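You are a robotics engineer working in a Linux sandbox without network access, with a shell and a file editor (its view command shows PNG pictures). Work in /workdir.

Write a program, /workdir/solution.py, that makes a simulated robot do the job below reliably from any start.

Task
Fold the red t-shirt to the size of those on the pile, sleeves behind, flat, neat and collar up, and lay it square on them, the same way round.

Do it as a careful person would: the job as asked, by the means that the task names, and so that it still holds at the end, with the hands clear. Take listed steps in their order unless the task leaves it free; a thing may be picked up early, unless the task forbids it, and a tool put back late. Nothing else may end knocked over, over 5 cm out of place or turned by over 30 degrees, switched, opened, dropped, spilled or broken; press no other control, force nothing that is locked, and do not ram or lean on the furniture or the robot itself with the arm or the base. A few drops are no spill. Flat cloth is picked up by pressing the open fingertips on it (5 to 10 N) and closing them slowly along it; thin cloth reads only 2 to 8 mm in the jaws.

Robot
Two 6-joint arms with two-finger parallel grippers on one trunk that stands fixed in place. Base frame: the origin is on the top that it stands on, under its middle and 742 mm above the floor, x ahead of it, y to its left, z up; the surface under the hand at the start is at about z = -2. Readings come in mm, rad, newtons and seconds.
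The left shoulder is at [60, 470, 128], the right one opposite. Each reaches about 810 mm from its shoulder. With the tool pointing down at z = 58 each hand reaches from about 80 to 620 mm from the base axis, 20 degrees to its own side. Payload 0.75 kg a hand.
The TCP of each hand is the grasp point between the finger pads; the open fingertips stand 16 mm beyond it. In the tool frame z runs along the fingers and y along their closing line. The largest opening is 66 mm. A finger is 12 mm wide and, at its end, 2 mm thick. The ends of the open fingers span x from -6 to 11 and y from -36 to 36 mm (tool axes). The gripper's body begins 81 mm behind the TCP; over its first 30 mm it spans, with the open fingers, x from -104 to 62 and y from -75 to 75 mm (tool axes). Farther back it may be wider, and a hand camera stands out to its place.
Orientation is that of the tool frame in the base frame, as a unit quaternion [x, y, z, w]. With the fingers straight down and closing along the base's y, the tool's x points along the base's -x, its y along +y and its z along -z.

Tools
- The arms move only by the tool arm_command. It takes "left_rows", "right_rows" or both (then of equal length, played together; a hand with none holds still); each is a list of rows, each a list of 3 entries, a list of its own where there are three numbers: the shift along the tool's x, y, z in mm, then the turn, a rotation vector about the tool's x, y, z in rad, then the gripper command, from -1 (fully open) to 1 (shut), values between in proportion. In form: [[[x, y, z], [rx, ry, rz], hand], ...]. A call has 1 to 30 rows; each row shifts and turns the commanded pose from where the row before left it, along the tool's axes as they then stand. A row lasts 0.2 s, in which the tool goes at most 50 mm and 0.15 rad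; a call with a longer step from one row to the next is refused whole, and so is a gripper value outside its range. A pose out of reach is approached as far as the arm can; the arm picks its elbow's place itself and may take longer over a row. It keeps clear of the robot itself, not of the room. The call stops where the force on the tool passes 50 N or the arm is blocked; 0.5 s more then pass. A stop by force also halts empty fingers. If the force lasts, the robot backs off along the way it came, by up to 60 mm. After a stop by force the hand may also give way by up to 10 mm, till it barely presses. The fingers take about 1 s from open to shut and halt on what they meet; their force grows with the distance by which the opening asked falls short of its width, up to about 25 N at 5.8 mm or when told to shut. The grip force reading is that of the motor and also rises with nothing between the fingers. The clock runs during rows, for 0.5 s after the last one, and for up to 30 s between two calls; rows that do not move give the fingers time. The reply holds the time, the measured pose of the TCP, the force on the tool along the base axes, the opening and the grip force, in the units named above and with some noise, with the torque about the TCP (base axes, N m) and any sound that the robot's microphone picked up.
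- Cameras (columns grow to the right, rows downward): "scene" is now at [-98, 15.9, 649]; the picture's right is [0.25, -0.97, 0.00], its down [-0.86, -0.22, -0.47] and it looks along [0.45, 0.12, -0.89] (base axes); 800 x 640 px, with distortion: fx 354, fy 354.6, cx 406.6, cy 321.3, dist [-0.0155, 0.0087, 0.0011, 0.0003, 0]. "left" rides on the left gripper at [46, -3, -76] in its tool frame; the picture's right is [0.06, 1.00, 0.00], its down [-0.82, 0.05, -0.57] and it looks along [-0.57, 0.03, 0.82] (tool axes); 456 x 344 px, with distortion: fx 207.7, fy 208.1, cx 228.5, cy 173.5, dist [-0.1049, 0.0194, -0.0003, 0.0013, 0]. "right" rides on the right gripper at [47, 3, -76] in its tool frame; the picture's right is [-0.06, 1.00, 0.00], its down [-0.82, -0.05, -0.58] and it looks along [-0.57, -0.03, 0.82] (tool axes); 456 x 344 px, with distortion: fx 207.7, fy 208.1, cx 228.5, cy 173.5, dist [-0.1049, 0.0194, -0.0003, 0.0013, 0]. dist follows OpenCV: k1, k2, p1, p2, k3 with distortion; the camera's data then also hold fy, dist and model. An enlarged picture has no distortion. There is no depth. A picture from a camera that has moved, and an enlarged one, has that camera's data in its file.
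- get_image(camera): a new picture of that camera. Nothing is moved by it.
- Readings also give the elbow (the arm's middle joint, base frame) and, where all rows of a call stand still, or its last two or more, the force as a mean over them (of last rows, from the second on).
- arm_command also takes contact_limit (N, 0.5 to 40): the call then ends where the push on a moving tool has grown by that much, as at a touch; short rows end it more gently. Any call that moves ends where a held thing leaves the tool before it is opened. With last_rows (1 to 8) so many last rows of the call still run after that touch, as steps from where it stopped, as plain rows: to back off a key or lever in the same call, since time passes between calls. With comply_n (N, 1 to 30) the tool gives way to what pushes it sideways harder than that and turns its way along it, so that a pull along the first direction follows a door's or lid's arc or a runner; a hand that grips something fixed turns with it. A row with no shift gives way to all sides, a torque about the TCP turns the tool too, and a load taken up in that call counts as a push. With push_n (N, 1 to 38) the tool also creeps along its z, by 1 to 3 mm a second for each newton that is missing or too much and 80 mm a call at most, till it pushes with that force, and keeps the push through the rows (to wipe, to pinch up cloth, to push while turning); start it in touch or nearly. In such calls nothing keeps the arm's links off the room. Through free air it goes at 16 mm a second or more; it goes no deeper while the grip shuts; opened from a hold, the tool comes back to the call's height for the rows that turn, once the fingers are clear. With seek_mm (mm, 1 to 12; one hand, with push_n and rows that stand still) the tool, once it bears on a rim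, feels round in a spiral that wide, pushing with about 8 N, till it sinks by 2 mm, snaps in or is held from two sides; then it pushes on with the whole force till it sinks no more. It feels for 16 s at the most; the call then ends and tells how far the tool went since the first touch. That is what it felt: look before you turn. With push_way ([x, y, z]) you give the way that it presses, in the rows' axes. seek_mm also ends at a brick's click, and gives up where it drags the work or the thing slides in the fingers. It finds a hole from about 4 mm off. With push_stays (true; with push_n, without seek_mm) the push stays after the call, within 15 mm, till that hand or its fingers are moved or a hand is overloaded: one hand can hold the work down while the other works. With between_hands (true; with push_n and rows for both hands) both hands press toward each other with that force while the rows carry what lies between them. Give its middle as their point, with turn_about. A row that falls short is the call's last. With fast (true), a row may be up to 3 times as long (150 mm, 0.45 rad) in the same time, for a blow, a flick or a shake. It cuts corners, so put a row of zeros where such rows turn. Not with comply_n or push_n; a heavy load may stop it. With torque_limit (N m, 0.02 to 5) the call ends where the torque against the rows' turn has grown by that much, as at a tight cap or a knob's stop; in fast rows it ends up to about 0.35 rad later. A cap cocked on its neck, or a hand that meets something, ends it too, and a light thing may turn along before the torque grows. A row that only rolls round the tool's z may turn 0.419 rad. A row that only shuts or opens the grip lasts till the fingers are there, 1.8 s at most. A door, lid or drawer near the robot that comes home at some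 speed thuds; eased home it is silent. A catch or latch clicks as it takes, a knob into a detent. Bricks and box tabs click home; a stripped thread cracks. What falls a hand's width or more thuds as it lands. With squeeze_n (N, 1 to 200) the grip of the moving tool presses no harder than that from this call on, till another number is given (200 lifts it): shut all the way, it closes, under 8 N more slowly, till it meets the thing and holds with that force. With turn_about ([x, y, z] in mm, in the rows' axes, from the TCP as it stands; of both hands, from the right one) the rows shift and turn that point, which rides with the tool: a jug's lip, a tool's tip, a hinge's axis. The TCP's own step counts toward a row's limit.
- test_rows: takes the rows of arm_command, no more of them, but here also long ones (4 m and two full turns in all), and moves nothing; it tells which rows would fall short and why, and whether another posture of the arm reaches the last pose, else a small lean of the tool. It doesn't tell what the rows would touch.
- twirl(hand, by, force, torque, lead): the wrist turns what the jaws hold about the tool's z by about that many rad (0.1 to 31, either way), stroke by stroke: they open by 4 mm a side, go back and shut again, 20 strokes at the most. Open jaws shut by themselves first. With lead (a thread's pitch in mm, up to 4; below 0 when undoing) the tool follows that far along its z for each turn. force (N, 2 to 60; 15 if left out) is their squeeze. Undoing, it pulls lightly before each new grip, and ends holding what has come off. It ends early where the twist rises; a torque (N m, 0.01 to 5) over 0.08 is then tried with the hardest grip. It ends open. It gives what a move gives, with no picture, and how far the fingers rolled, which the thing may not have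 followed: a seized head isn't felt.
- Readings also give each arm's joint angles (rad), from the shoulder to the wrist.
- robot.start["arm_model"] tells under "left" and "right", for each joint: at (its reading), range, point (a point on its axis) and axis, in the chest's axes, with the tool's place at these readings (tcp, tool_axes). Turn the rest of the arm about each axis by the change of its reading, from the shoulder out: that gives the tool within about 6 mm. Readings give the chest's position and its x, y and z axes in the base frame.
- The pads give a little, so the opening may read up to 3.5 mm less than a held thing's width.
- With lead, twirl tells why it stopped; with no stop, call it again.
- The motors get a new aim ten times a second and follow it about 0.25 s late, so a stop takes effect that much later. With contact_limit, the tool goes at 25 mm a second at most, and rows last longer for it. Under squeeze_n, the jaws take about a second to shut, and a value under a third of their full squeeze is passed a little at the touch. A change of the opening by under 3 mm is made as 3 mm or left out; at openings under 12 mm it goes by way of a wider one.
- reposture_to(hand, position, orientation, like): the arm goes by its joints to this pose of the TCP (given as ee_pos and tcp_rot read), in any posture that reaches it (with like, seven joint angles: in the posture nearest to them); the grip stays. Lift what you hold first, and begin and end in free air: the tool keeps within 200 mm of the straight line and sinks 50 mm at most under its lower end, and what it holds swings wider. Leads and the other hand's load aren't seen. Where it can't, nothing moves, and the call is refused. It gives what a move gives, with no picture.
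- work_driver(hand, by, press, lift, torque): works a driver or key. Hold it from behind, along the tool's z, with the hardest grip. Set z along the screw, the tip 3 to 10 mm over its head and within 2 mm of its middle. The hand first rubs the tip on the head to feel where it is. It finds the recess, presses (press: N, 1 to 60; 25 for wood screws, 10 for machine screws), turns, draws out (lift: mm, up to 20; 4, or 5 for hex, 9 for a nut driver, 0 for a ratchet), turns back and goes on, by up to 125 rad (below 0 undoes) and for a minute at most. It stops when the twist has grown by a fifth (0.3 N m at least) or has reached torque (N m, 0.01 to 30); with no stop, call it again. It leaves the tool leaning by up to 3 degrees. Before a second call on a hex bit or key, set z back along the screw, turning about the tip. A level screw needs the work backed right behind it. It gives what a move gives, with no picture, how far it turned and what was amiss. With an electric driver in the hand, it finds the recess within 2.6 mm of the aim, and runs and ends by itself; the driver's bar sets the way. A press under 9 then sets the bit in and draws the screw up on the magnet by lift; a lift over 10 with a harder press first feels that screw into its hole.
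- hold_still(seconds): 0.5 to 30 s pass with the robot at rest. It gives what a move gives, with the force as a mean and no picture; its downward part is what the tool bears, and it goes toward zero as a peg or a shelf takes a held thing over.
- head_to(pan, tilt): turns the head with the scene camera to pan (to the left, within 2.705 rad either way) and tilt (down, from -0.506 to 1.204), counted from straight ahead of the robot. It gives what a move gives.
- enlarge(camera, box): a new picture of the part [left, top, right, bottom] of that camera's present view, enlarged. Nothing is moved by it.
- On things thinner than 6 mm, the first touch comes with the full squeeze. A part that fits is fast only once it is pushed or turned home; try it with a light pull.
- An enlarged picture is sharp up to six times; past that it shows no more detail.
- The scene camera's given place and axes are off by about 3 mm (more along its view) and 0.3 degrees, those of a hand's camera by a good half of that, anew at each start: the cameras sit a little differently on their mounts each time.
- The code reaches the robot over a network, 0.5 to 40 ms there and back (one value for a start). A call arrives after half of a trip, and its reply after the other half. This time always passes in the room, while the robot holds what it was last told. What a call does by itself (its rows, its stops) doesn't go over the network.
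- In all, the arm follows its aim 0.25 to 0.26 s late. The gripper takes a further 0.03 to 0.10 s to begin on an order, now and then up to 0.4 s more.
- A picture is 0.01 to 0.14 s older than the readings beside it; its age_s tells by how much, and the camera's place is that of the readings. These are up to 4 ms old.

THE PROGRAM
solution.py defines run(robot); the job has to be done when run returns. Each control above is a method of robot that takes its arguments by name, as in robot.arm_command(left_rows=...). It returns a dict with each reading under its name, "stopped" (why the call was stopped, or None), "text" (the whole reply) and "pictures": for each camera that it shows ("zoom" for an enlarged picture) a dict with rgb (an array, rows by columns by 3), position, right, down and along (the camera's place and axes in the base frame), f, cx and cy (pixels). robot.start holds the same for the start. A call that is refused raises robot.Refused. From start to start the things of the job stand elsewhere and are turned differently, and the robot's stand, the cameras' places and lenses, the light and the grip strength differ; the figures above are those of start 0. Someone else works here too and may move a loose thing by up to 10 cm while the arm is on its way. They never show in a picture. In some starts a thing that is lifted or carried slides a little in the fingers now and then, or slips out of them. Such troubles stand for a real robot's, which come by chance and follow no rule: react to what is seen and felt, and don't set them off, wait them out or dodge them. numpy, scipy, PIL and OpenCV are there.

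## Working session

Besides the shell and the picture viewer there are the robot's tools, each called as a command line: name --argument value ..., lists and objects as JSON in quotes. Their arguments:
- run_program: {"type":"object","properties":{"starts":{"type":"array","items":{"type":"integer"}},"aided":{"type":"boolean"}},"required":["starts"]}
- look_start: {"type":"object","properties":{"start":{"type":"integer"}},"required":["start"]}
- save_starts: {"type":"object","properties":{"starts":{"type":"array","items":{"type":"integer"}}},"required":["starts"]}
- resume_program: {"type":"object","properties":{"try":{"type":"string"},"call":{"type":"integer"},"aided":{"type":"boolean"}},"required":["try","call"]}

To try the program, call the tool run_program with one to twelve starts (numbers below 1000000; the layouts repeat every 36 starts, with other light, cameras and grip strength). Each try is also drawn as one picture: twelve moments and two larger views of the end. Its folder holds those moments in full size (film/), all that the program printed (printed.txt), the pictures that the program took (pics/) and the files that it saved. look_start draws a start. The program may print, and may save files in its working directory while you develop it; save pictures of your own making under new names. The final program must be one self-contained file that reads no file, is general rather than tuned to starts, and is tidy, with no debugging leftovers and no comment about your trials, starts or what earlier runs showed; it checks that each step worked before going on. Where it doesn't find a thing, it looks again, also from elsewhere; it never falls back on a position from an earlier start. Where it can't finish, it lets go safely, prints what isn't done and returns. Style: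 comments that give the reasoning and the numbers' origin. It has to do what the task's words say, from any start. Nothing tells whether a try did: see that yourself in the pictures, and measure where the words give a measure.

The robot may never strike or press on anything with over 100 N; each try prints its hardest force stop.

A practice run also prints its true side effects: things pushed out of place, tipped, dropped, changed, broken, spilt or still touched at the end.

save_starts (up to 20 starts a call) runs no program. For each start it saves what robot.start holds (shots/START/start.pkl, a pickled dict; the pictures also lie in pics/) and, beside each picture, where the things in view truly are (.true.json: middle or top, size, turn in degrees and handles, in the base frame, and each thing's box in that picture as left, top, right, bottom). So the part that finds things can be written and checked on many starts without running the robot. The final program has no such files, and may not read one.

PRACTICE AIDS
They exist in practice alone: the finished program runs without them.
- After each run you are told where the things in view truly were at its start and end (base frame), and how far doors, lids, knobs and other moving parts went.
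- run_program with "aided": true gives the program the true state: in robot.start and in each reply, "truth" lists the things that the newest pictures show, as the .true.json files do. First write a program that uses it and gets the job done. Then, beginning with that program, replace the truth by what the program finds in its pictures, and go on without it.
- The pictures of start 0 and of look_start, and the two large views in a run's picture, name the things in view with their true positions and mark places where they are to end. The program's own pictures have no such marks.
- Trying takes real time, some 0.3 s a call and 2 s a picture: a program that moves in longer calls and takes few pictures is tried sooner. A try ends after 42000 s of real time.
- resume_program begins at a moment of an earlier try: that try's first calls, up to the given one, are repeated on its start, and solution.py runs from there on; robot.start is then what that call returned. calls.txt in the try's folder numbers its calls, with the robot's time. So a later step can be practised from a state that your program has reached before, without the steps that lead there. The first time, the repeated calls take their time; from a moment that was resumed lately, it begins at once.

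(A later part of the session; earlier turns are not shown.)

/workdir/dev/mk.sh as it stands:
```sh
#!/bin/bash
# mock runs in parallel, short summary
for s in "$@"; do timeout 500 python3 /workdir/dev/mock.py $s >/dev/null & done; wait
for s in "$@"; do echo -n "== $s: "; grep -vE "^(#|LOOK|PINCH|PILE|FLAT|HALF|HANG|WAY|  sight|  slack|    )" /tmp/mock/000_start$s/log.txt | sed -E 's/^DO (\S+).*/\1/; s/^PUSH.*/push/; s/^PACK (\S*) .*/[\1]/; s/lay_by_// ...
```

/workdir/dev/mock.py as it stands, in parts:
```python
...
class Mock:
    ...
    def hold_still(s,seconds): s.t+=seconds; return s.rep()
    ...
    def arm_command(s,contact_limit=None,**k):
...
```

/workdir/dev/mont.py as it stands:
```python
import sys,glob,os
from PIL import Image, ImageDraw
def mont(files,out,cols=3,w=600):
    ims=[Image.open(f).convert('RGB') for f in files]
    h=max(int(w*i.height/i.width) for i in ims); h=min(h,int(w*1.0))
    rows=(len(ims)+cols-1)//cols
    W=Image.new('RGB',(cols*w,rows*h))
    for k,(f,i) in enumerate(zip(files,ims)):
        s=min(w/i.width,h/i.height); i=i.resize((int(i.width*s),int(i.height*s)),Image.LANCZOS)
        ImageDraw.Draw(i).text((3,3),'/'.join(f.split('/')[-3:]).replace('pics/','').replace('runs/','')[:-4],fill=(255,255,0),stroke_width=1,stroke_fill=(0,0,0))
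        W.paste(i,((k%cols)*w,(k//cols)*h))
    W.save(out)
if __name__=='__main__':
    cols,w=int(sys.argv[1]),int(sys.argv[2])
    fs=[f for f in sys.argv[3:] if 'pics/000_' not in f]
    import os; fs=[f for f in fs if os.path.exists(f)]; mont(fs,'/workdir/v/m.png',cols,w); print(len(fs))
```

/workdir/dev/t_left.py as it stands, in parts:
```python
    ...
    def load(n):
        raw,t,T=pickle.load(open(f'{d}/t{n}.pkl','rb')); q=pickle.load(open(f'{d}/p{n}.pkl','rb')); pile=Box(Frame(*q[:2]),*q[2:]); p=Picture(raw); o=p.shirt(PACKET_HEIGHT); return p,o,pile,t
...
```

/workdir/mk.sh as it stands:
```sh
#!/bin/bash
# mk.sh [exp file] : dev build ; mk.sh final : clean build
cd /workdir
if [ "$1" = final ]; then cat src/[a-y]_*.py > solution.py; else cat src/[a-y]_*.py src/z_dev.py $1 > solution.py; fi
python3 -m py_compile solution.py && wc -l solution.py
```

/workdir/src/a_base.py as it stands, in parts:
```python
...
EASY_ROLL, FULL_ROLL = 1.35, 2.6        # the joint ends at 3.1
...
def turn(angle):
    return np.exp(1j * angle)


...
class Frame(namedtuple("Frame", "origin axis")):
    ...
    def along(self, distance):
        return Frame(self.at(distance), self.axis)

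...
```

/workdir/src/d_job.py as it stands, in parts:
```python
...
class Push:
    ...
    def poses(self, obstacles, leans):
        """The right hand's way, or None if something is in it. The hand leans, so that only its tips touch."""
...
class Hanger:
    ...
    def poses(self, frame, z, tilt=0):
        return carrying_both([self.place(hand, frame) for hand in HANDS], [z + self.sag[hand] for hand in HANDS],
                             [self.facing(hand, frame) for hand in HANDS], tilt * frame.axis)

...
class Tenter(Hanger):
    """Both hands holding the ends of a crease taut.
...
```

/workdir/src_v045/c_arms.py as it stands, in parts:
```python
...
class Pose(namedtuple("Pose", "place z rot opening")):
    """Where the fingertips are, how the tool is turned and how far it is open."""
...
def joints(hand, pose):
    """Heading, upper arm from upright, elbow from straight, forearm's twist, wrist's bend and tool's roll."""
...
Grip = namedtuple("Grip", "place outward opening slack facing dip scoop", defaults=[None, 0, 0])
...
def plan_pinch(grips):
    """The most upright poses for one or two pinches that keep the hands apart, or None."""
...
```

```bash
cd /workdir && sed -n 1,16p runs/046_start104/log.txt | cut -c1-220; grep -n -B8 -m1 "let_go/release" runs/046_start101/log.txt | cut -c1-420; python3 dev/mont.py 5 310 runs/046_start106/t0[3-9].png runs/046_start106/t1*.png
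```

```text
#2 [6 4.8] attempt/park n16 | l [251 600 228] F[3 2 2] o66.0 | r [ 248 -598  225] F[ 2 -3  3] o66.0  
PILE (271,-291) 17 215x180 g(272,-286) b(276,-278)
LOOK t01 call 7 area 39 {'centre': [359, 110, 22], 'top_z': 70, 'own_corners': [[364, 128, -2], [309, 89, -2], [276, 64, 2], [426, 182, -3]], 'lies_open': 0.24, 'neck': [244, 99, -2]}
#8 [17 10.9] attempt/slide_pile n20 | r [ 276 -475  145] F[0 0 3] o66.0  
PUSH (260,-419)->(214,-226) f 107>  61 l0.35
#10 [20 12.1] _/shove n3 | r [ 262 -425   25] F[ 0 -1  2] o66.0  
#11 [22 14.2] shove/touch_down n9 | r [ 263 -424   -2] F[ 0 -1  7] o66.0 stopped in row 8 (right hand): touch 
#12 [37 17.8] _/shove n18 | r [ 215 -264    1] F[1 3 0] o66.0 stopped in row 16 (right hand): the force on the tool passed its limit at 50 N (the readings are from after the stop) 
#13 [51 20.1] let_go/release n4 | l [249 601 306] F[-3 -2 -4] o36.0 | r [ 205 -292   72] F[ 0  0 -2] o36.1  
#14 [55 22.4] let_go/park n8 | l [248 471 229] F[4 0 4] o36.0 | r [ 246 -471  226] F[-3  0 -3] o36.1  
Attempt 1 failed: stopped in row 16 (right hand): the force on the tool passed its limit at 50 N (the readings are from after the stop); the commanded pose is now the measured one.
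#15 [57 23.9] attempt/park n4 | l [250 598 228] F[-3 -2 -2] o36.0 | r [ 250 -599  230] F[-3  3 -2] o36.1  
DO take_off call 15 [57]
LOOK t02 call 17 area 33 {'centre': [359, 110, 22], 'top_z': 70, 'own_corners': [[364, 128, -2], [309, 89, -2], [276, 64, 2], [426, 182, -3]], 'lies_open': 0.24, 'neck': [244, 99, -2]}
PILE (275,-205) -18 218x177 g(277,-207)
LOOK t03 call 21 area 39 {'centre': [359, 110, 22], 'top_z': 70, 'own_corners': [[364, 128, -2], [309, 89, -2], [276, 64, 2], [426, 182, -3]], 'lies_open': 0.24, 'neck': [244, 99, -2]}
128-#126 [1762 167.3] pinch/correct n5 | r [397 124  -1] F[-2 -4 12] o66.0  
129-  sight right h25 (-2,-16) z 6 rot [-1  1  0] agree 0.98
130-#128 [1821 171.2] pinch/shut n9 | l [275 270  -3] F[-1  1  8] o2.0 | r [382 143  -1] F[0 2 8] o3.7  
131-#131 [1852 173.4] lift_halved/go n20 | l [260 267  69] F[ 4 -3 -1] o1.9 | r [366 129  59] F[ 0  2 -3] o3.5  ["left hand out of reach, : row 7 (row 7: the arm can't take that pose from this posture; short by 4.0 mm and 0.035 rad)"]
132-HANG span 181/175 ['(-13,90)69 o1.9', '(-21,-84)59 o3.5'] ['(14,-107)8', '(-231,-109)1', '(-239,-26)-5', '(109,-15)-4', '(-83,-102)12']
133-PILE (265,-218) -18 211x181 b(277,-216) g(270,-220)
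134-WAY [-5, 0, 0.0, 187, 45]
135-#135 [1884 176.0] cross_pile/go n9 | l [339 143   0] F[-2  8 26] o1.9 | r [465  73 103] F[-6  0  0] o3.5  ['right hand out of reach, : row 6 (row 6: joint 2 at its end (1 is at the shoulder); short by 21.0 mm and 0.035 rad)']
136:#136 [1910 178.2] let_go/release n4 | l [346 138  10] F[ 6 -5  5] o34.3  ["left hand out of reach, : row 1 (row 1: the arm can't take that pose from this posture; short by 0.0 mm and 0.07 rad)"]
10
```

View /workdir/v/m.png

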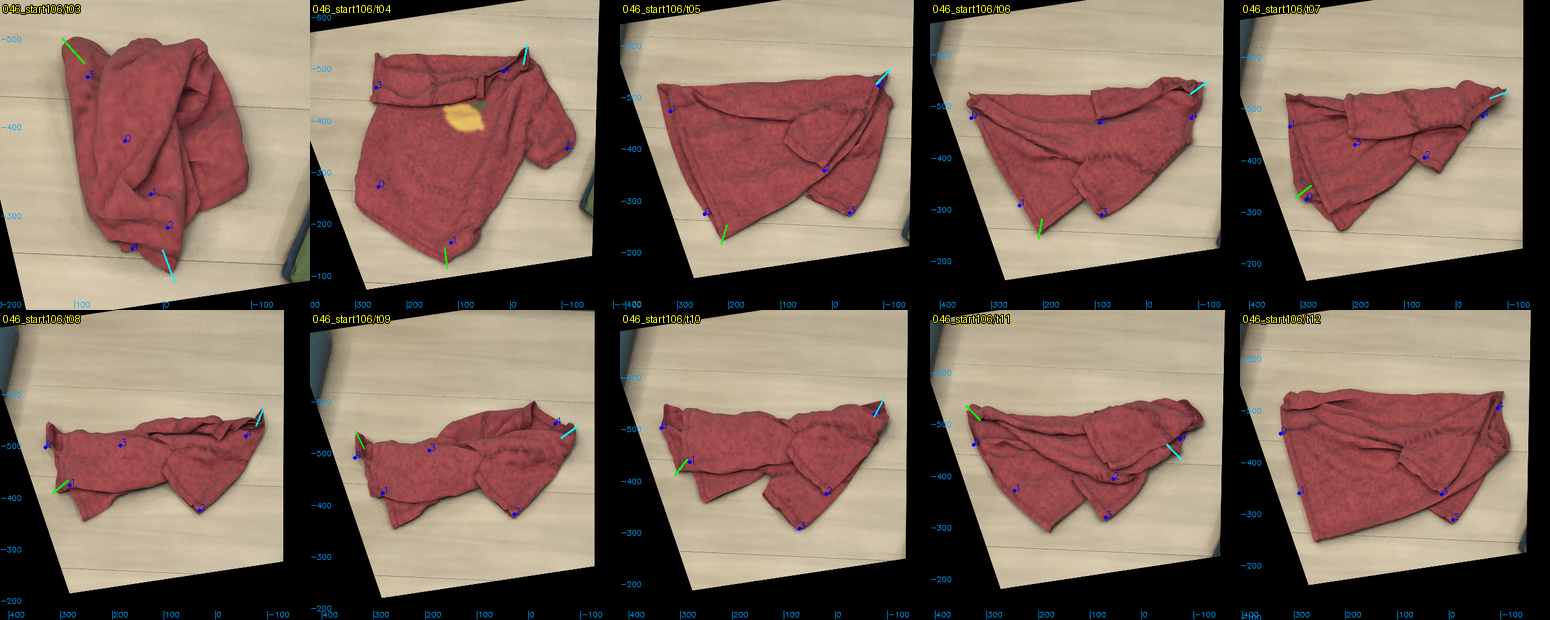

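```bash
cd /workdir && sed -n 129,137p runs/046_start101/calls.txt | cut -c1-400; echo; grep -h "out of reach" runs/0[34]*/log.txt | grep "^#" | sed -E 's/F\[[^]]*\]//g' | cut -c1-260 | tail -30
```

```text
129 171.2 s get_image
130 171.3 s get_image
131 173.4 s arm_command
132 173.4 s get_image
133 173.6 s get_image
134 173.7 s enlarge
135 176.0 s arm_command
136 178.2 s arm_command
137 182.3 s arm_command

#12 [102 17.2] _/shove n4 | r [ 487 -212   29]  o66.1  ['right hand out of reach, : row 1 (row 1: joint 2, 5 at its end (1 is at the shoulder); short by 13.0 mm and 0.0 rad)']
#17 [48 24.2] shove/approach n23 | r [ 180 -379   67]  o66.0  ["right hand out of reach, : row 23 (row 23: the arm would meet the robot's body; short by 44.0 mm and 0.0 rad)"]
#17 [49 24.0] shove/approach n22 | r [ 233 -386   41]  o66.0  ["right hand out of reach, : row 22 (row 22: the arm would meet the robot's body; short by 15.0 mm and 0.0 rad)"]
#87 [1232 115.5] shove/touch_down n9 | r [ 254 -511   21]  o66.0  ["right hand out of reach, : row 2 (row 2: the arm would meet the robot's body; short by 6.0 mm and 0.0 rad)"]
#9 [24 11.9] shove/touch_down n9 | r [ 136 -279    5]  o66.0  ["right hand out of reach, : row 5 (row 5: the arm would meet the robot's body; short by 5.0 mm and 0.0 rad)"]
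#112 [1816 151.4] lift/go n20 | l [188 206 265]  o2.7 | r [411 -48 275]  o3.5  ['left hand out of reach, : row 12 (row 12: joint 6 at its end (1 is at the shoulder); short by 15.0 mm and 0.14 rad)']
#114 [1927 158.8] spread/let_go n11 | l [241 214 206]  o2.7 | r [475 -37 203]  o3.5  ['left hand out of reach, : row 1 (row 1: joint 6 at its end (1 is at the shoulder); short by 20.0 mm and 0.14 rad)']
#116 [2023 166.4] recover/let_go n12 | l [233 215 200]  o2.7 | r [483 -37 182]  o3.5  ['left hand out of reach, : row 2 (row 2: joint 6 at its end (1 is at the shoulder); short by 21.0 mm and 0.14 rad)']
#117 [2042 170.2] <lambda>/release n13 | l [214 242 273]  o50.2 | r [452 -69 231]  o50.2  ['left hand out of reach, : row 13 (row 13: joint 6 at its end (1 is at the shoulder); short by 4.0 mm and 0.07 rad)']
#192 [2011 241.3] pinch/correct n9 | l [270 270  25]  o34.2 | r [439 171  37]  o44.5  ['right hand out of reach, : row 5 (row 5: joint 2 at its end (1 is at the shoulder); short by 6.0 mm and 0.0 rad)']
#195 [2037 245.6] _/pinch n1 | l [273 267  47]  o42.0 | r [435 168  66]  o52.5  ['right hand out of reach, : row 1 (row 1: joint 2 at its end (1 is at the shoulder); short by 5.0 mm and 0.0 rad)']
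#190 [2923 251.3] lift/go n18 | l [188 210 275]  o2.5 | r [431 -74 282]  o2.3  ['left hand out of reach, : row 11 (row 11: joint 6 at its end (1 is at the shoulder); short by 11.0 mm and 0.087 rad)']
#192 [3011 258.9] spread/let_go n12 | l [228 240 208]  o2.3 | r [484 -42 203]  o2.3  ['left hand out of reach, : row 2 (row 2: joint 6 at its end (1 is at the shoulder); short by 22.0 mm and 0.14 rad)']
#194 [3086 266.6] recover/let_go n12 | l [223 240 199]  o2.3 | r [493 -41 183]  o2.3  ['left hand out of reach, : row 2 (row 2: joint 6 at its end (1 is at the shoulder); short by 21.0 mm and 0.14 rad)']
#142 [2486 188.1] pinch/correct n6 | l [440 -90  32]  o32.4  ['left hand out of reach, : row 3 (row 3: joint 2 at its end (1 is at the shoulder); short by 8.0 mm and 0.0 rad)']
#183 [3338 244.7] lift/go n22 | l [186 225 273]  o3.2 | r [421 -18 274]  o2.3  ['left hand out of reach, : row 13 (row 13: joint 6 at its end (1 is at the shoulder); short by 8.0 mm and 0.087 rad)']
#185 [3377 247.3] lay/go n23 | l [104 127 142]  o3.2 | r [ 444 -112  128]  o2.3  ['left hand out of reach, : row 10 (row 10: joint 6 at its end (1 is at the shoulder); short by 21.0 mm and 0.0 rad)']
#186 [3443 253.9] spread/let_go n30 | l [178 231 203]  o3.2 | r [515 -18 196]  o2.3  ['left hand out of reach, : row 30 (row 30: joint 6 at its end (1 is at the shoulder); short by 8.0 mm and 0.052 rad)']
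#187 [3449 254.6] spread/let_go n10 | l [179 230 203]  o3.2 | r [524 -14 179]  o2.3  ['left hand out of reach, : row 1 (row 1: joint 6 at its end (1 is at the shoulder); short by 21.0 mm and 0.14 rad)']
#189 [3513 262.0] recover/let_go n11 | l [178 233 198]  o3.2 | r [518 -25 192]  o2.3  ['left hand out of reach, : row 1 (row 1: joint 6 at its end (1 is at the shoulder); short by 10.0 mm and 0.07 rad)']
#165 [2145 211.1] pinch/correct n7 | r [435 207  28]  o38.9  ['right hand out of reach, : row 5 (row 5: joint 2 at its end (1 is at the shoulder); short by 12.0 mm and 0.0 rad)']
#129 [1491 162.1] lift_halved/go n18 | l [274 282  55]  o3.5 | r [402 154  56]  o2.7  ["left hand out of reach, : row 6 (row 6: the arm can't take that pose from this posture; short by 14.0 mm and 0.07 rad)"]
#96 [1061 117.8] shove/touch_down n9 | r [ 261 -519    3]  o66.0  ["right hand out of reach, : row 5 (row 5: the arm would meet the robot's body; short by 4.0 mm and 0.0 rad)"]
#125 [1290 155.5] _/pinch n1 | l [282 272  24]  o34.2 | r [435 171  29]  o49.8  ['right hand out of reach, : row 1 (row 1: joint 2 at its end (1 is at the shoulder); short by 4.0 mm and 0.0 rad)']
#119 [1316 142.4] pinch/correct n7 | r [530 153  28]  o39.1  ['right hand out of reach, : row 2 (row 2: joint 2 at its end (1 is at the shoulder); short by 4.0 mm and 0.0 rad)']
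#125 [1500 152.3] pinch/touch_down n15 | r [530 151  -2]  o45.6 stopped in row 15 (right hand): touch ['right hand out of reach, : row 15 (row 15: joint 2 at its end (1 is at the shoulder); short by 6.0 mm and 0.0 rad)']
#35 [158 43.4] pinch/touch_down n10 | l [339  88   6]  o38.0 | r [90 38  6]  o38.0 stopped in row 5 (right hand): touch ["right hand out of reach, : row 5 (row 5: the arm would meet the robot's body; short by 4.0 mm and 0.0 rad)"]
#131 [1852 173.4] lift_halved/go n20 | l [260 267  69]  o1.9 | r [366 129  59]  o3.5  ["left hand out of reach, : row 7 (row 7: the arm can't take that pose from this posture; short by 4.0 mm and 0.035 rad)"]
#135 [1884 176.0] cross_pile/go n9 | l [339 143   0]  o1.9 | r [465  73 103]  o3.5  ['right hand out of reach, : row 6 (row 6: joint 2 at its end (1 is at the shoulder); short by 21.0 mm and 0.035 rad)']
#136 [1910 178.2] let_go/release n4 | l [346 138  10]  o34.3  ["left hand out of reach, : row 1 (row 1: the arm can't take that pose from this posture; short by 0.0 mm and 0.07 rad)"]
```

```bash
cd /workdir; cat dev/mock.py | head -120
```

```text
"""kinematic mock: python3 dev/mock.py START..  (runs solution.py in /tmp/mock/000_startN)"""
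import sys,os,json,glob,pickle,numpy as np,cv2
sys.path.insert(0,'/workdir/dev')
from scipy.spatial.transform import Rotation as Rot
import lib
AC=np.linspace(-.92,.92,30)
class Mock:
    class Refused(Exception): pass
    def __init__(s,n,G):
        s.G=G; s.start=pickle.load(open(f'/workdir/shots/{n%36}/start.pkl','rb')); s.t=0; s.tw={}
        s.p={h:np.array(s.start[h+'_ee_pos'],float) for h in lib.SH}; s.R={h:Rot.from_quat(s.start[h+'_tcp_rot']).as_matrix() for h in lib.SH}; s.g={h:-1 for h in lib.SH}
        pic=G['Picture'](s.start['pictures']['scene']); s.pile=G['find_pile'](pic); s.tub=G['find_tub'](pic); s.m=s.ras(pic.shirt(5).points); s.head=(0,1); s.k=0; s.src={}; s.top=0; s.onpile=False; s.lem=None; s.touching=None
    def px(s,z): z=np.asarray(z); return np.round(np.c_[(z.imag+900)/2,(z.real+300)/2]).astype(np.int32)
    def ras(s,z): return cv2.fillPoly(np.zeros((600,900),np.uint8),[s.px(z)],1)
    def tip(s,h): return s.p[h]+16*s.R[h][:,2]
    def meas(s,h): return s.p[h]+[0,0,max(0,-2-s.tip(h)[2])]
    def rep(s,stopped=None,**k):
        r=dict(stopped=stopped,text='',time=s.t,pictures={})
        for h in lib.SH: r.update({h+'_ee_pos':s.meas(h),h+'_tcp_rot':Rot.from_matrix(s.R[h]).as_quat(),h+'_contact_force':[0,0,0],h+'_opening':round(max(2.,33*(1-s.g[h])),1),h+'_grip_force':0})
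        r.update(k); return r
    def held(s):
        P=[s.tip(h) for h in lib.SH]; mid=complex(*np.mean(P,0)[:2])
        if min(s.g.values())==1 and s.top>330 and P[0][2]>300: s.m*=0
        if min(s.g.values())==1 and s.top>330 and P[0][2]<70 and abs(mid-s.pile.frame.origin)<130:
            t=s.top; s.released(list(lib.SH)); s.top=t
            if os.environ.get('BAD'): s.m=s.warp(lambda Z:Z+float(os.environ['BAD'])*np.exp(1j*np.random.rand()*6.28))[0]
    def hold_still(s,seconds): s.t+=seconds; return s.rep()
    def head_to(s,pan,tilt): s.head=(pan,tilt); s.t+=1; return s.rep()
    def warp(s,f):
        Z=np.add.outer(np.arange(600)*2-300,1j*(np.arange(900)*2-900)); q=f(Z); return cv2.remap(s.m,((q.imag+900)/2).astype(np.float32),((q.real+300)/2).astype(np.float32),0),Z
    def released(s,hs):
        G=s.G; P={h:complex(*s.tip(h)[:2]) for h in hs}; mid=np.mean(list(P.values()))
        if s.top>440 and len(hs)==2:
            ax=-1j*G['unit'](P['left']-P['right']); s.k+=1
            if mid.real>300: sh=G['mirrored'](np.array([10+230j,-40+230j,-80+157j,-300+157j]),5); s.lem=None
            else: sh=420-G['mirrored'](np.r_[9,G['HALF_SHIRT']],3); s.lem=(mid+255*ax,ax)
            s.m=s.ras(mid+ax*sh)
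        elif s.top>330 and len(hs)==2:
            ax=G['unit'](P['left']-P['right']); ax*=np.sign(ax.real); sd=np.sign(G['dot'](mid-s.high,1j*ax))
            s.m=s.ras(mid+ax*(np.array([-108+90j,108+90j,108-90j,-108-90j])-85j*sd)); s.onpile=abs(mid-s.pile.frame.origin)<120; s.lem=(mid+ax*(-55-85j*sd),ax)
        elif s.top>240 and len(hs)==2:
            ax=-1j*G['unit'](P['left']-P['right']); s.m=s.ras(mid+ax*G['mirrored'](np.array([-8+157j,40+157j,30+198j,110+243j,165+157j,200+157j,200+80j,218+51j]),4)); s.lem=(mid+50*ax,ax)
        elif s.top>440: s.m=s.ras(mid+np.array([10+150j,-300+100j,-300-100j,10-150j])); s.lem=None; s.onpile=False
        s.top=0
    def arm_command(s,contact_limit=None,**k):
        hs=[h for h in lib.SH if h+'_rows' in k]; N=len(k[hs[0]+'_rows']); assert 1<=N<=30 and all(len(k[h+'_rows'])==N for h in hs); s.t+=.5
        for i in range(N):
            s.t+=.2; rel=[]; stop=None
            for h in hs:
                d,rv,g=k[h+'_rows'][i]; f=3 if k.get('fast') else 1; assert np.linalg.norm(d)<=50*f and np.linalg.norm(rv)<=.15*f and -1<=g<=1,(d,rv,g)
                old=s.tip(h); s.p[h]=s.p[h]+s.R[h]@d; s.R[h]=s.R[h]@Rot.from_rotvec(rv).as_matrix(); t=s.tip(h)
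                if g==1 and s.g[h]<1: s.src[h]=complex(*t[:2]); s.t+=1
                if g<1 and s.g[h]==1: rel.append(h); s.t+=.5
                if g==1: s.top=max(s.top,t[2])
                if g==1 and t[2]>150: s.high=np.mean([complex(*s.tip(q)[:2]) for q in lib.SH])
                s.g[h]=g; q=lib.ik(h,s.p[h],s.R[h])
                qq=s.G['joints'](h,s.G['Pose'](complex(*t[:2]),t[2],s.R[h],0))
                if abs(qq[3]-s.tw.get(h,0))>2 and abs(qq[4])>.05: print('MOCK flip',h,t.round(),qq.round(2))
                s.tw[h]=qq[3]
                if t[2]<120 and not s.G['has_room'](h,s.G['Pose'](complex(*t[:2]),t[2],s.R[h],0)): print('MOCK no room',h,t.round())
                if q is None or qq[4]>2.2 or abs(qq[5])>3.05 or qq[1]>1.42: print('MOCK unreachable',h,t.round(),q)
                o=s.pile.frame.own(complex(*t[:2]))
                if t[2]<12 and abs(o.real)<s.pile.length/2-11.5 and abs(o.imag)<s.pile.width/2-11.5:
                    hf=s.G['Frame'](complex(*t[:2]),s.G['Pose'](0,0,s.R[h],0).facing)
                    if s.touching:
                        f0=s.touching; F=s.pile.frame; s.pile=s.pile._replace(frame=s.G['Frame'](hf.at(f0.own(F.origin)),F.axis*hf.axis/f0.axis))
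                        if s.onpile: s.m=s.warp(lambda Z:f0.at(hf.own(Z)))[0]; s.lem=(hf.at(f0.own(s.lem[0])),s.lem[1]*hf.axis/f0.axis)
                    s.touching=hf
                elif h=='right': s.touching=None
                if contact_limit and t[2]<(42 if s.onpile and abs(o)<80 else -4) and not stop: stop=f"stopped in row {i+1} ({h} hand): the force on the tool changed by as much as was asked; x"
            B=[s.tip(h)+s.G['BODY']@s.R[h].T for h in lib.SH]; gap=np.linalg.norm(B[0][:,None]-B[1],axis=2).min()
            if gap<75: print('MOCK hands near',gap.round())
            if rel: s.released(rel)
            if stop:
                for h in hs: s.p[h]=s.meas(h)
                return s.rep(stop)
        return s.rep()
    def cam(s,c):
        if s.top<440: s.held()
        if c=='scene':
            p,t=s.head; al=np.array([np.cos(p)*np.cos(t),np.sin(p)*np.cos(t),-np.sin(t)]); r=np.array([np.sin(p),-np.cos(p),0])
            return dict(position=np.array([-98.,10,649]),right=r,down=np.cross(al,r),along=al,f=354.,cx=400.,cy=320.),(800,640)
        R=s.R[c]; return dict(position=s.meas(c)+R@[46,0,-76],right=R@[0,1,0],down=R@[-.82,0,-.572],along=R@[-.572,0,.82],f=208.,cx=228.,cy=172.),(456,344)
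    def render(s,c,size):
        u,v=np.meshgrid(np.arange(size[0]),np.arange(size[1])); d=((u-c['cx'])/c['f'])[...,None]*c['right']+((v-c['cy'])/c['f'])[...,None]*c['down']+c['along']
        im=np.zeros(d.shape,np.uint8)+np.uint8([200,195,180]); F=s.pile.frame; k=complex(s.pile.length,s.pile.width)/2
        tub=cv2.fillConvexPoly(np.zeros((600,900),np.uint8),cv2.convexHull(s.px(s.tub)),1); tub=cv2.erode(tub,np.ones((21,21)))
        for m,z,col in((tub,-4,(80,140,200)),(tub,66,(80,140,200)),(s.ras(F.at(np.array([k,k.conjugate(),-k,-k.conjugate()]))),22,(90,140,85)),(s.ras(F.at(np.array([50+40j,62+40j,62-40j,50-40j]))),32,(60,100,55)),(s.m,52 if s.onpile else 0,(190,70,50)))+(tuple((s.ras(s.lem[0]+s.lem[1]*(o+r*np.exp(1j*np.linspace(0,6.2,30)))),56 if s.onpile else 4,col) for o,r,col in((0,38,(220,190,40)),(48*np.exp(-.41j),10,(70,120,50))))+((cv2.polylines(np.zeros((600,900),np.uint8),[s.px(s.lem[0]+s.lem[1]*(168+52*(abs(AC)**2.3-1+1j*AC)))],False,1,2),56 if s.onpile else 4,(140,50,35)),) if s.lem else ()):
            P=c['position']+d*((z-c['position'][2])/np.minimum(d[...,2:],-1e-3)); im[cv2.remap(m,((P[...,1]+900)/2).astype(np.float32),((P[...,0]+300)/2).astype(np.float32),0)>0]=col
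        return dict(c,rgb=im)
    def get_image(s,camera): return s.rep(pictures={camera:s.render(*s.cam(camera))})
    def enlarge(s,camera,box):
        c,size=s.cam(camera); z=min(size[0]/(box[2]-box[0]),size[1]/(box[3]-box[1]))
        c.update(f=c['f']*z,cx=(c['cx']-(box[0]+box[2])/2)*z+400,cy=(c['cy']-(box[1]+box[3])/2)*z+320); return s.rep(pictures={'zoom':s.render(c,(800,640))})
out=sys.stdout
for n in map(int,sys.argv[1:]):
    d=f'/tmp/mock/000_start{n}'; os.system(f'rm -rf {d}; mkdir -p {d}'); os.chdir(d); G={}; exec(compile(open('/workdir/solution.py').read(),'solution.py','exec'),G)
    m=Mock(n,G); G['run'](m); sys.stdout.flush(); sys.stdout=out; print(n,'sim time',round(m.t),flush=True)
```

```bash
cd /workdir && grep -E "^PINCH" runs/046_start101/log.txt | sed -n 9,10p; cat > /tmp/t1.py <<'E'
import glob
exec(''.join(open(f).read() for f in sorted(glob.glob('/workdir/src/[a-y]_*.py'))))
class A:
    def __init__(s,aim): s.aim=aim
    def read(s,h): return s.aim[h]
for out in (128,134,140,146):
  u=turn(np.radians(out-180))
  gl=Grip(275+270j,-u,34,0.2,-1j*u,.12,6); gr=Grip(382+143j,u,50,.2,1j*u,.14,20)
  P=plan_pinch({'left':gl,'right':gr}); hg=Tenter(A(P),FULL_ROLL); hg.span+=15
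  way=[P['left']]+[hg.poses(hg.start.along(-b),z,0,i)[0] for b,z,i in ((5, 45, 0.6), (30, 120, 1), (110, 260, 1), (170, 395, 1))]
  print('out',out)
  for a,b in zip(way,way[1:]):
    sp=Rotation.from_matrix(a.rot.T@b.rot).as_rotvec()
    print(' ',' | '.join(' '.join(f'{v:.2f}' for v in joints('left',Pose(a.place+p*(b.place-a.place),a.z+p*(b.z-a.z),a.rot@Rotation.from_rotvec(p*sp).as_matrix(),0))[2:]) for p in (.33,.66,1)))
import pickle
m=pickle.load(open('/workdir/shots/0/start.pkl','rb'))['arm_model']['left']
print([np.round(j['range'],2).tolist() for j in m['joints']] if 'joints' in m else m)
E
python3 /tmp/t1.py
```

```text
PINCH left (270,277) out 133 facing -137 lean 0.12
PINCH right (397,136) out -47 facing 45 lean 0.61
out 128
  2.29 -0.12 0.52 1.87 | 2.38 -0.28 0.41 2.05 | 2.48 -0.59 0.32 2.39
  2.50 0.29 0.27 1.32 | 2.50 0.94 0.49 0.50 | 2.46 1.13 0.79 0.15
  2.39 1.10 0.88 0.21 | 2.32 1.11 0.96 0.23 | 2.22 1.14 1.01 0.25
  2.08 1.12 1.08 0.33 | 1.94 1.10 1.13 0.41 | 1.77 1.09 1.18 0.49
out 134
  2.29 -0.11 0.52 1.75 | 2.39 -0.30 0.40 1.97 | 2.48 -0.66 0.32 2.36
  2.52 0.48 0.25 1.01 | 2.52 1.12 0.55 0.15 | 2.47 1.25 0.91 -0.17
  2.40 1.18 0.96 -0.03 | 2.32 1.14 1.00 0.07 | 2.22 1.13 1.01 0.16
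  2.08 1.11 1.09 0.23 | 1.93 1.10 1.15 0.30 | 1.77 1.10 1.20 0.37
out 140
  2.29 0.07 0.51 1.42 | 2.39 0.18 0.39 1.27 | 2.48 0.45 0.29 0.97
  2.50 0.83 0.38 0.48 | 2.51 1.06 0.53 0.14 | 2.50 1.19 0.72 -0.09
  2.44 1.17 0.84 -0.07 | 2.36 1.21 0.95 -0.08 | 2.27 1.27 1.04 -0.09
  2.12 1.20 1.10 0.04 | 1.95 1.15 1.16 0.15 | 1.76 1.11 1.21 0.26
out 146
  2.28 0.08 0.52 1.30 | 2.38 0.17 0.40 1.18 | 2.47 0.37 0.29 0.95
  2.49 0.73 0.37 0.49 | 2.50 0.97 0.50 0.15 | 2.49 1.12 0.68 -0.09
  2.43 1.13 0.82 -0.11 | 2.35 1.18 0.94 -0.15 | 2.26 1.25 1.05 -0.19
  2.11 1.19 1.11 -0.06 | 1.94 1.15 1.17 0.05 | 1.76 1.11 1.23 0.15
{'at': [0.33615, -0.1124, 0.0, 1.70135, -0.00087, 1.56748, 0.33353], 'range': [[-3.05433, 3.05433], [-1.81514, 1.22173], [0.0, 0.0], [0.03491, 3.10669], [-3.05433, 3.05433], [-1.8326, 2.19911], [-3.05433, 3.05433]], 'point': [[60.0, 470.0, -48.0], [60.0, 470.0, 0.0], [60.0, 470.0, 0.0], [84.1, 461.6, 304.8], [272.9, 395.6, 301.2], [367.3, 362.7, 299.4], [365.8, 363.3, 194.6]], 'axis': [[0.0, 0.0, -1.0], [0.3298, 0.9441, 0.0], [0.0, 0.0, 0.0], [0.3298, 0.9441, 0.0], [-0.9439, 0.3297, 0.0182], [0.3298, 0.944, 0.0009], [0.0138, -0.0057, 0.9999]], 'slides': [False, False, False, False, False, False, False], 'tcp': [364.6, 363.8, 99.7], 'tool_axes': [[-0.9999, 0.0018, 0.013], [0.0019, 1.0, 0.0057], [-0.013, 0.0057, -0.9999]]}
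```

```bash
cd /workdir && grep -rh "out of reach" runs/0[012]*/ --include=*.txt | cut -c1-420 | head -5; cat > exp/e15.py <<'E'
def experiment(robot):
    rb = robot.rb
    def show(r, t): print(t, np.round(r['right_ee_pos'], 1), np.round(r['right_tcp_rot'], 3), r['time'], r['stopped'])
    show(rb.hold_still(seconds=.5), 'start')
    for k in range(2):
        r = rb.arm_command(right_rows=[[[-20, 20, 0], [0, 0, 0], -1]] * 8); show(r, 'far'); print(r['text'][:900])
        show(rb.hold_still(seconds=1), 'hold')
        show(rb.arm_command(right_rows=[[[0, 0, 0], [0, 0, 0], -1]] * 3), 'zero')
        show(rb.arm_command(right_rows=[[[20, -20, 0], [0, 0, 0], -1]] * 3), 'back60')
E
./mk.sh exp/e15.py
```

```text
   >> ['right hand out of reach, approached as far as the arm can: row 10 (row 10: joint 5 at its end (1 is at the shoulder); short by 6.0 mm and 0.035 rad)']
   >> ['right hand out of reach, approached as far as the arm can: row 10 (row 10: joint 5 at its end (1 is at the shoulder); short by 11.0 mm and 0.052 rad)']
#7 [11 7.8] pinch/approach n20 | l [248 244 154] F[0 1 1] o41.9 | r [ 49   1 144] F[-1 -6  0] o41.9  ["right hand out of reach, approached as far as the arm can: row 15 (row 15: the arm would meet the robot's body; short by 5.0 mm and 0.0 rad)"]
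#11 [14 9.6] pinch/touch_down n9 | l [249 246 135] F[-1 -1  2] o41.9 | r [ 51  -2 126] F[-1  7  2] o41.9  ["right hand out of reach, approached as far as the arm can: row 2 (row 2: the arm would meet the robot's body; short by 4.0 mm and 0.0 rad)"]
#15 [18 12.2] pinch/correct n30 | l [246 248 377] F[-2  3 -4] o41.9 | r [ 50   9 312] F[ 0 -3 -1] o41.9  ['right hand out of reach, approached as far as the arm can: row 2 (row 2: joint 5 at its end (1 is at the shoulder); short by 50.0 mm and 0.0 rad)']
1669 solution.py
```

run_program --starts '[0]' --aided true

```text
start 0: the program ran to its end; ended at 11 s after 9 calls; force stops 0; side effects: none; picture: runs/047_start0/film.png
truly, at the start (base frame, mm): red t-shirt middle [378.0, 158.0, 24.0], its own corners (two of the hem, then the upper outer ends) [[377.0, 177.0, -1.0], [336.0, 125.0, -1.0], [310.0, 92.0, 3.0], [423.0, 246.0, -1.0]], the middle of its top edge [270.0, 118.0, -1.0], 24% lying open; folded green t-shirt middle [299.0, -169.0, 28.0]; folded blue t-shirt middle [304.0, -161.0, 8.0]; blue washing tub middle [559.0, 587.0, 33.0], turned -7.0 degrees
truly, at the end (base frame, mm): red t-shirt middle [378.0, 158.0, 24.0], its own corners (two of the hem, then the upper outer ends) [[377.0, 177.0, -1.0], [336.0, 125.0, -1.0], [310.0, 92.0, 3.0], [423.0, 246.0, -1.0]], the middle of its top edge [270.0, 118.0, -1.0], 24% lying open; folded green t-shirt middle [299.0, -169.0, 28.0]; folded blue t-shirt middle [304.0, -161.0, 8.0]; blue washing tub middle [559.0, 587.0, 33.0], turned -7.0 degrees
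```

```bash
cd /workdir && cat runs/047_start0/log.txt | cut -c1-500 | grep -v "^left\|^chest\|^head\|^right_[tcojeg]"
```

```text
start [350.6 -43.  223.7] [-0.002  1.    -0.008 -0.006] 1.1 None
far [354.6 -37.5 227.2] [-0.002  1.    -0.006 -0.004] 1.9 None
time: 1.9
right hand out of reach, approached as far as the arm can: row 1 (row 1: the arm is stretched; short by 20.0 mm and 0.0 rad)
right joints allow a turn about the tool's z of: [2.094, -4.014]
hold [354.6 -37.5 227.2] [-0.002  1.    -0.006 -0.004] 3.4 None
zero [354.6 -37.5 227.2] [-0.002  1.    -0.006 -0.004] 4.5 None
back60 [298.8 -96.1 220.3] [-0.003  1.    -0.011 -0.007] 5.8 None
far [356.  -36.7 224.6] [-0.001  1.    -0.006 -0.004] 7.2 None
time: 7.2
right hand out of reach, approached as far as the arm can: row 4 (row 4: the arm is stretched; short by 26.0 mm and 0.0 rad)
right joints allow a turn about the tool's z of: [2.094, -4.014]
hold [356.1 -36.6 224.8] [-0.001  1.    -0.005 -0.004] 8.7 None
zero [356.1 -36.6 224.8] [-0.001  1.    -0.005 -0.004] 9.8 None
back60 [301.1 -94.5 220. ] [-0.003  1.    -0.01  -0.007] 11.1 None
```

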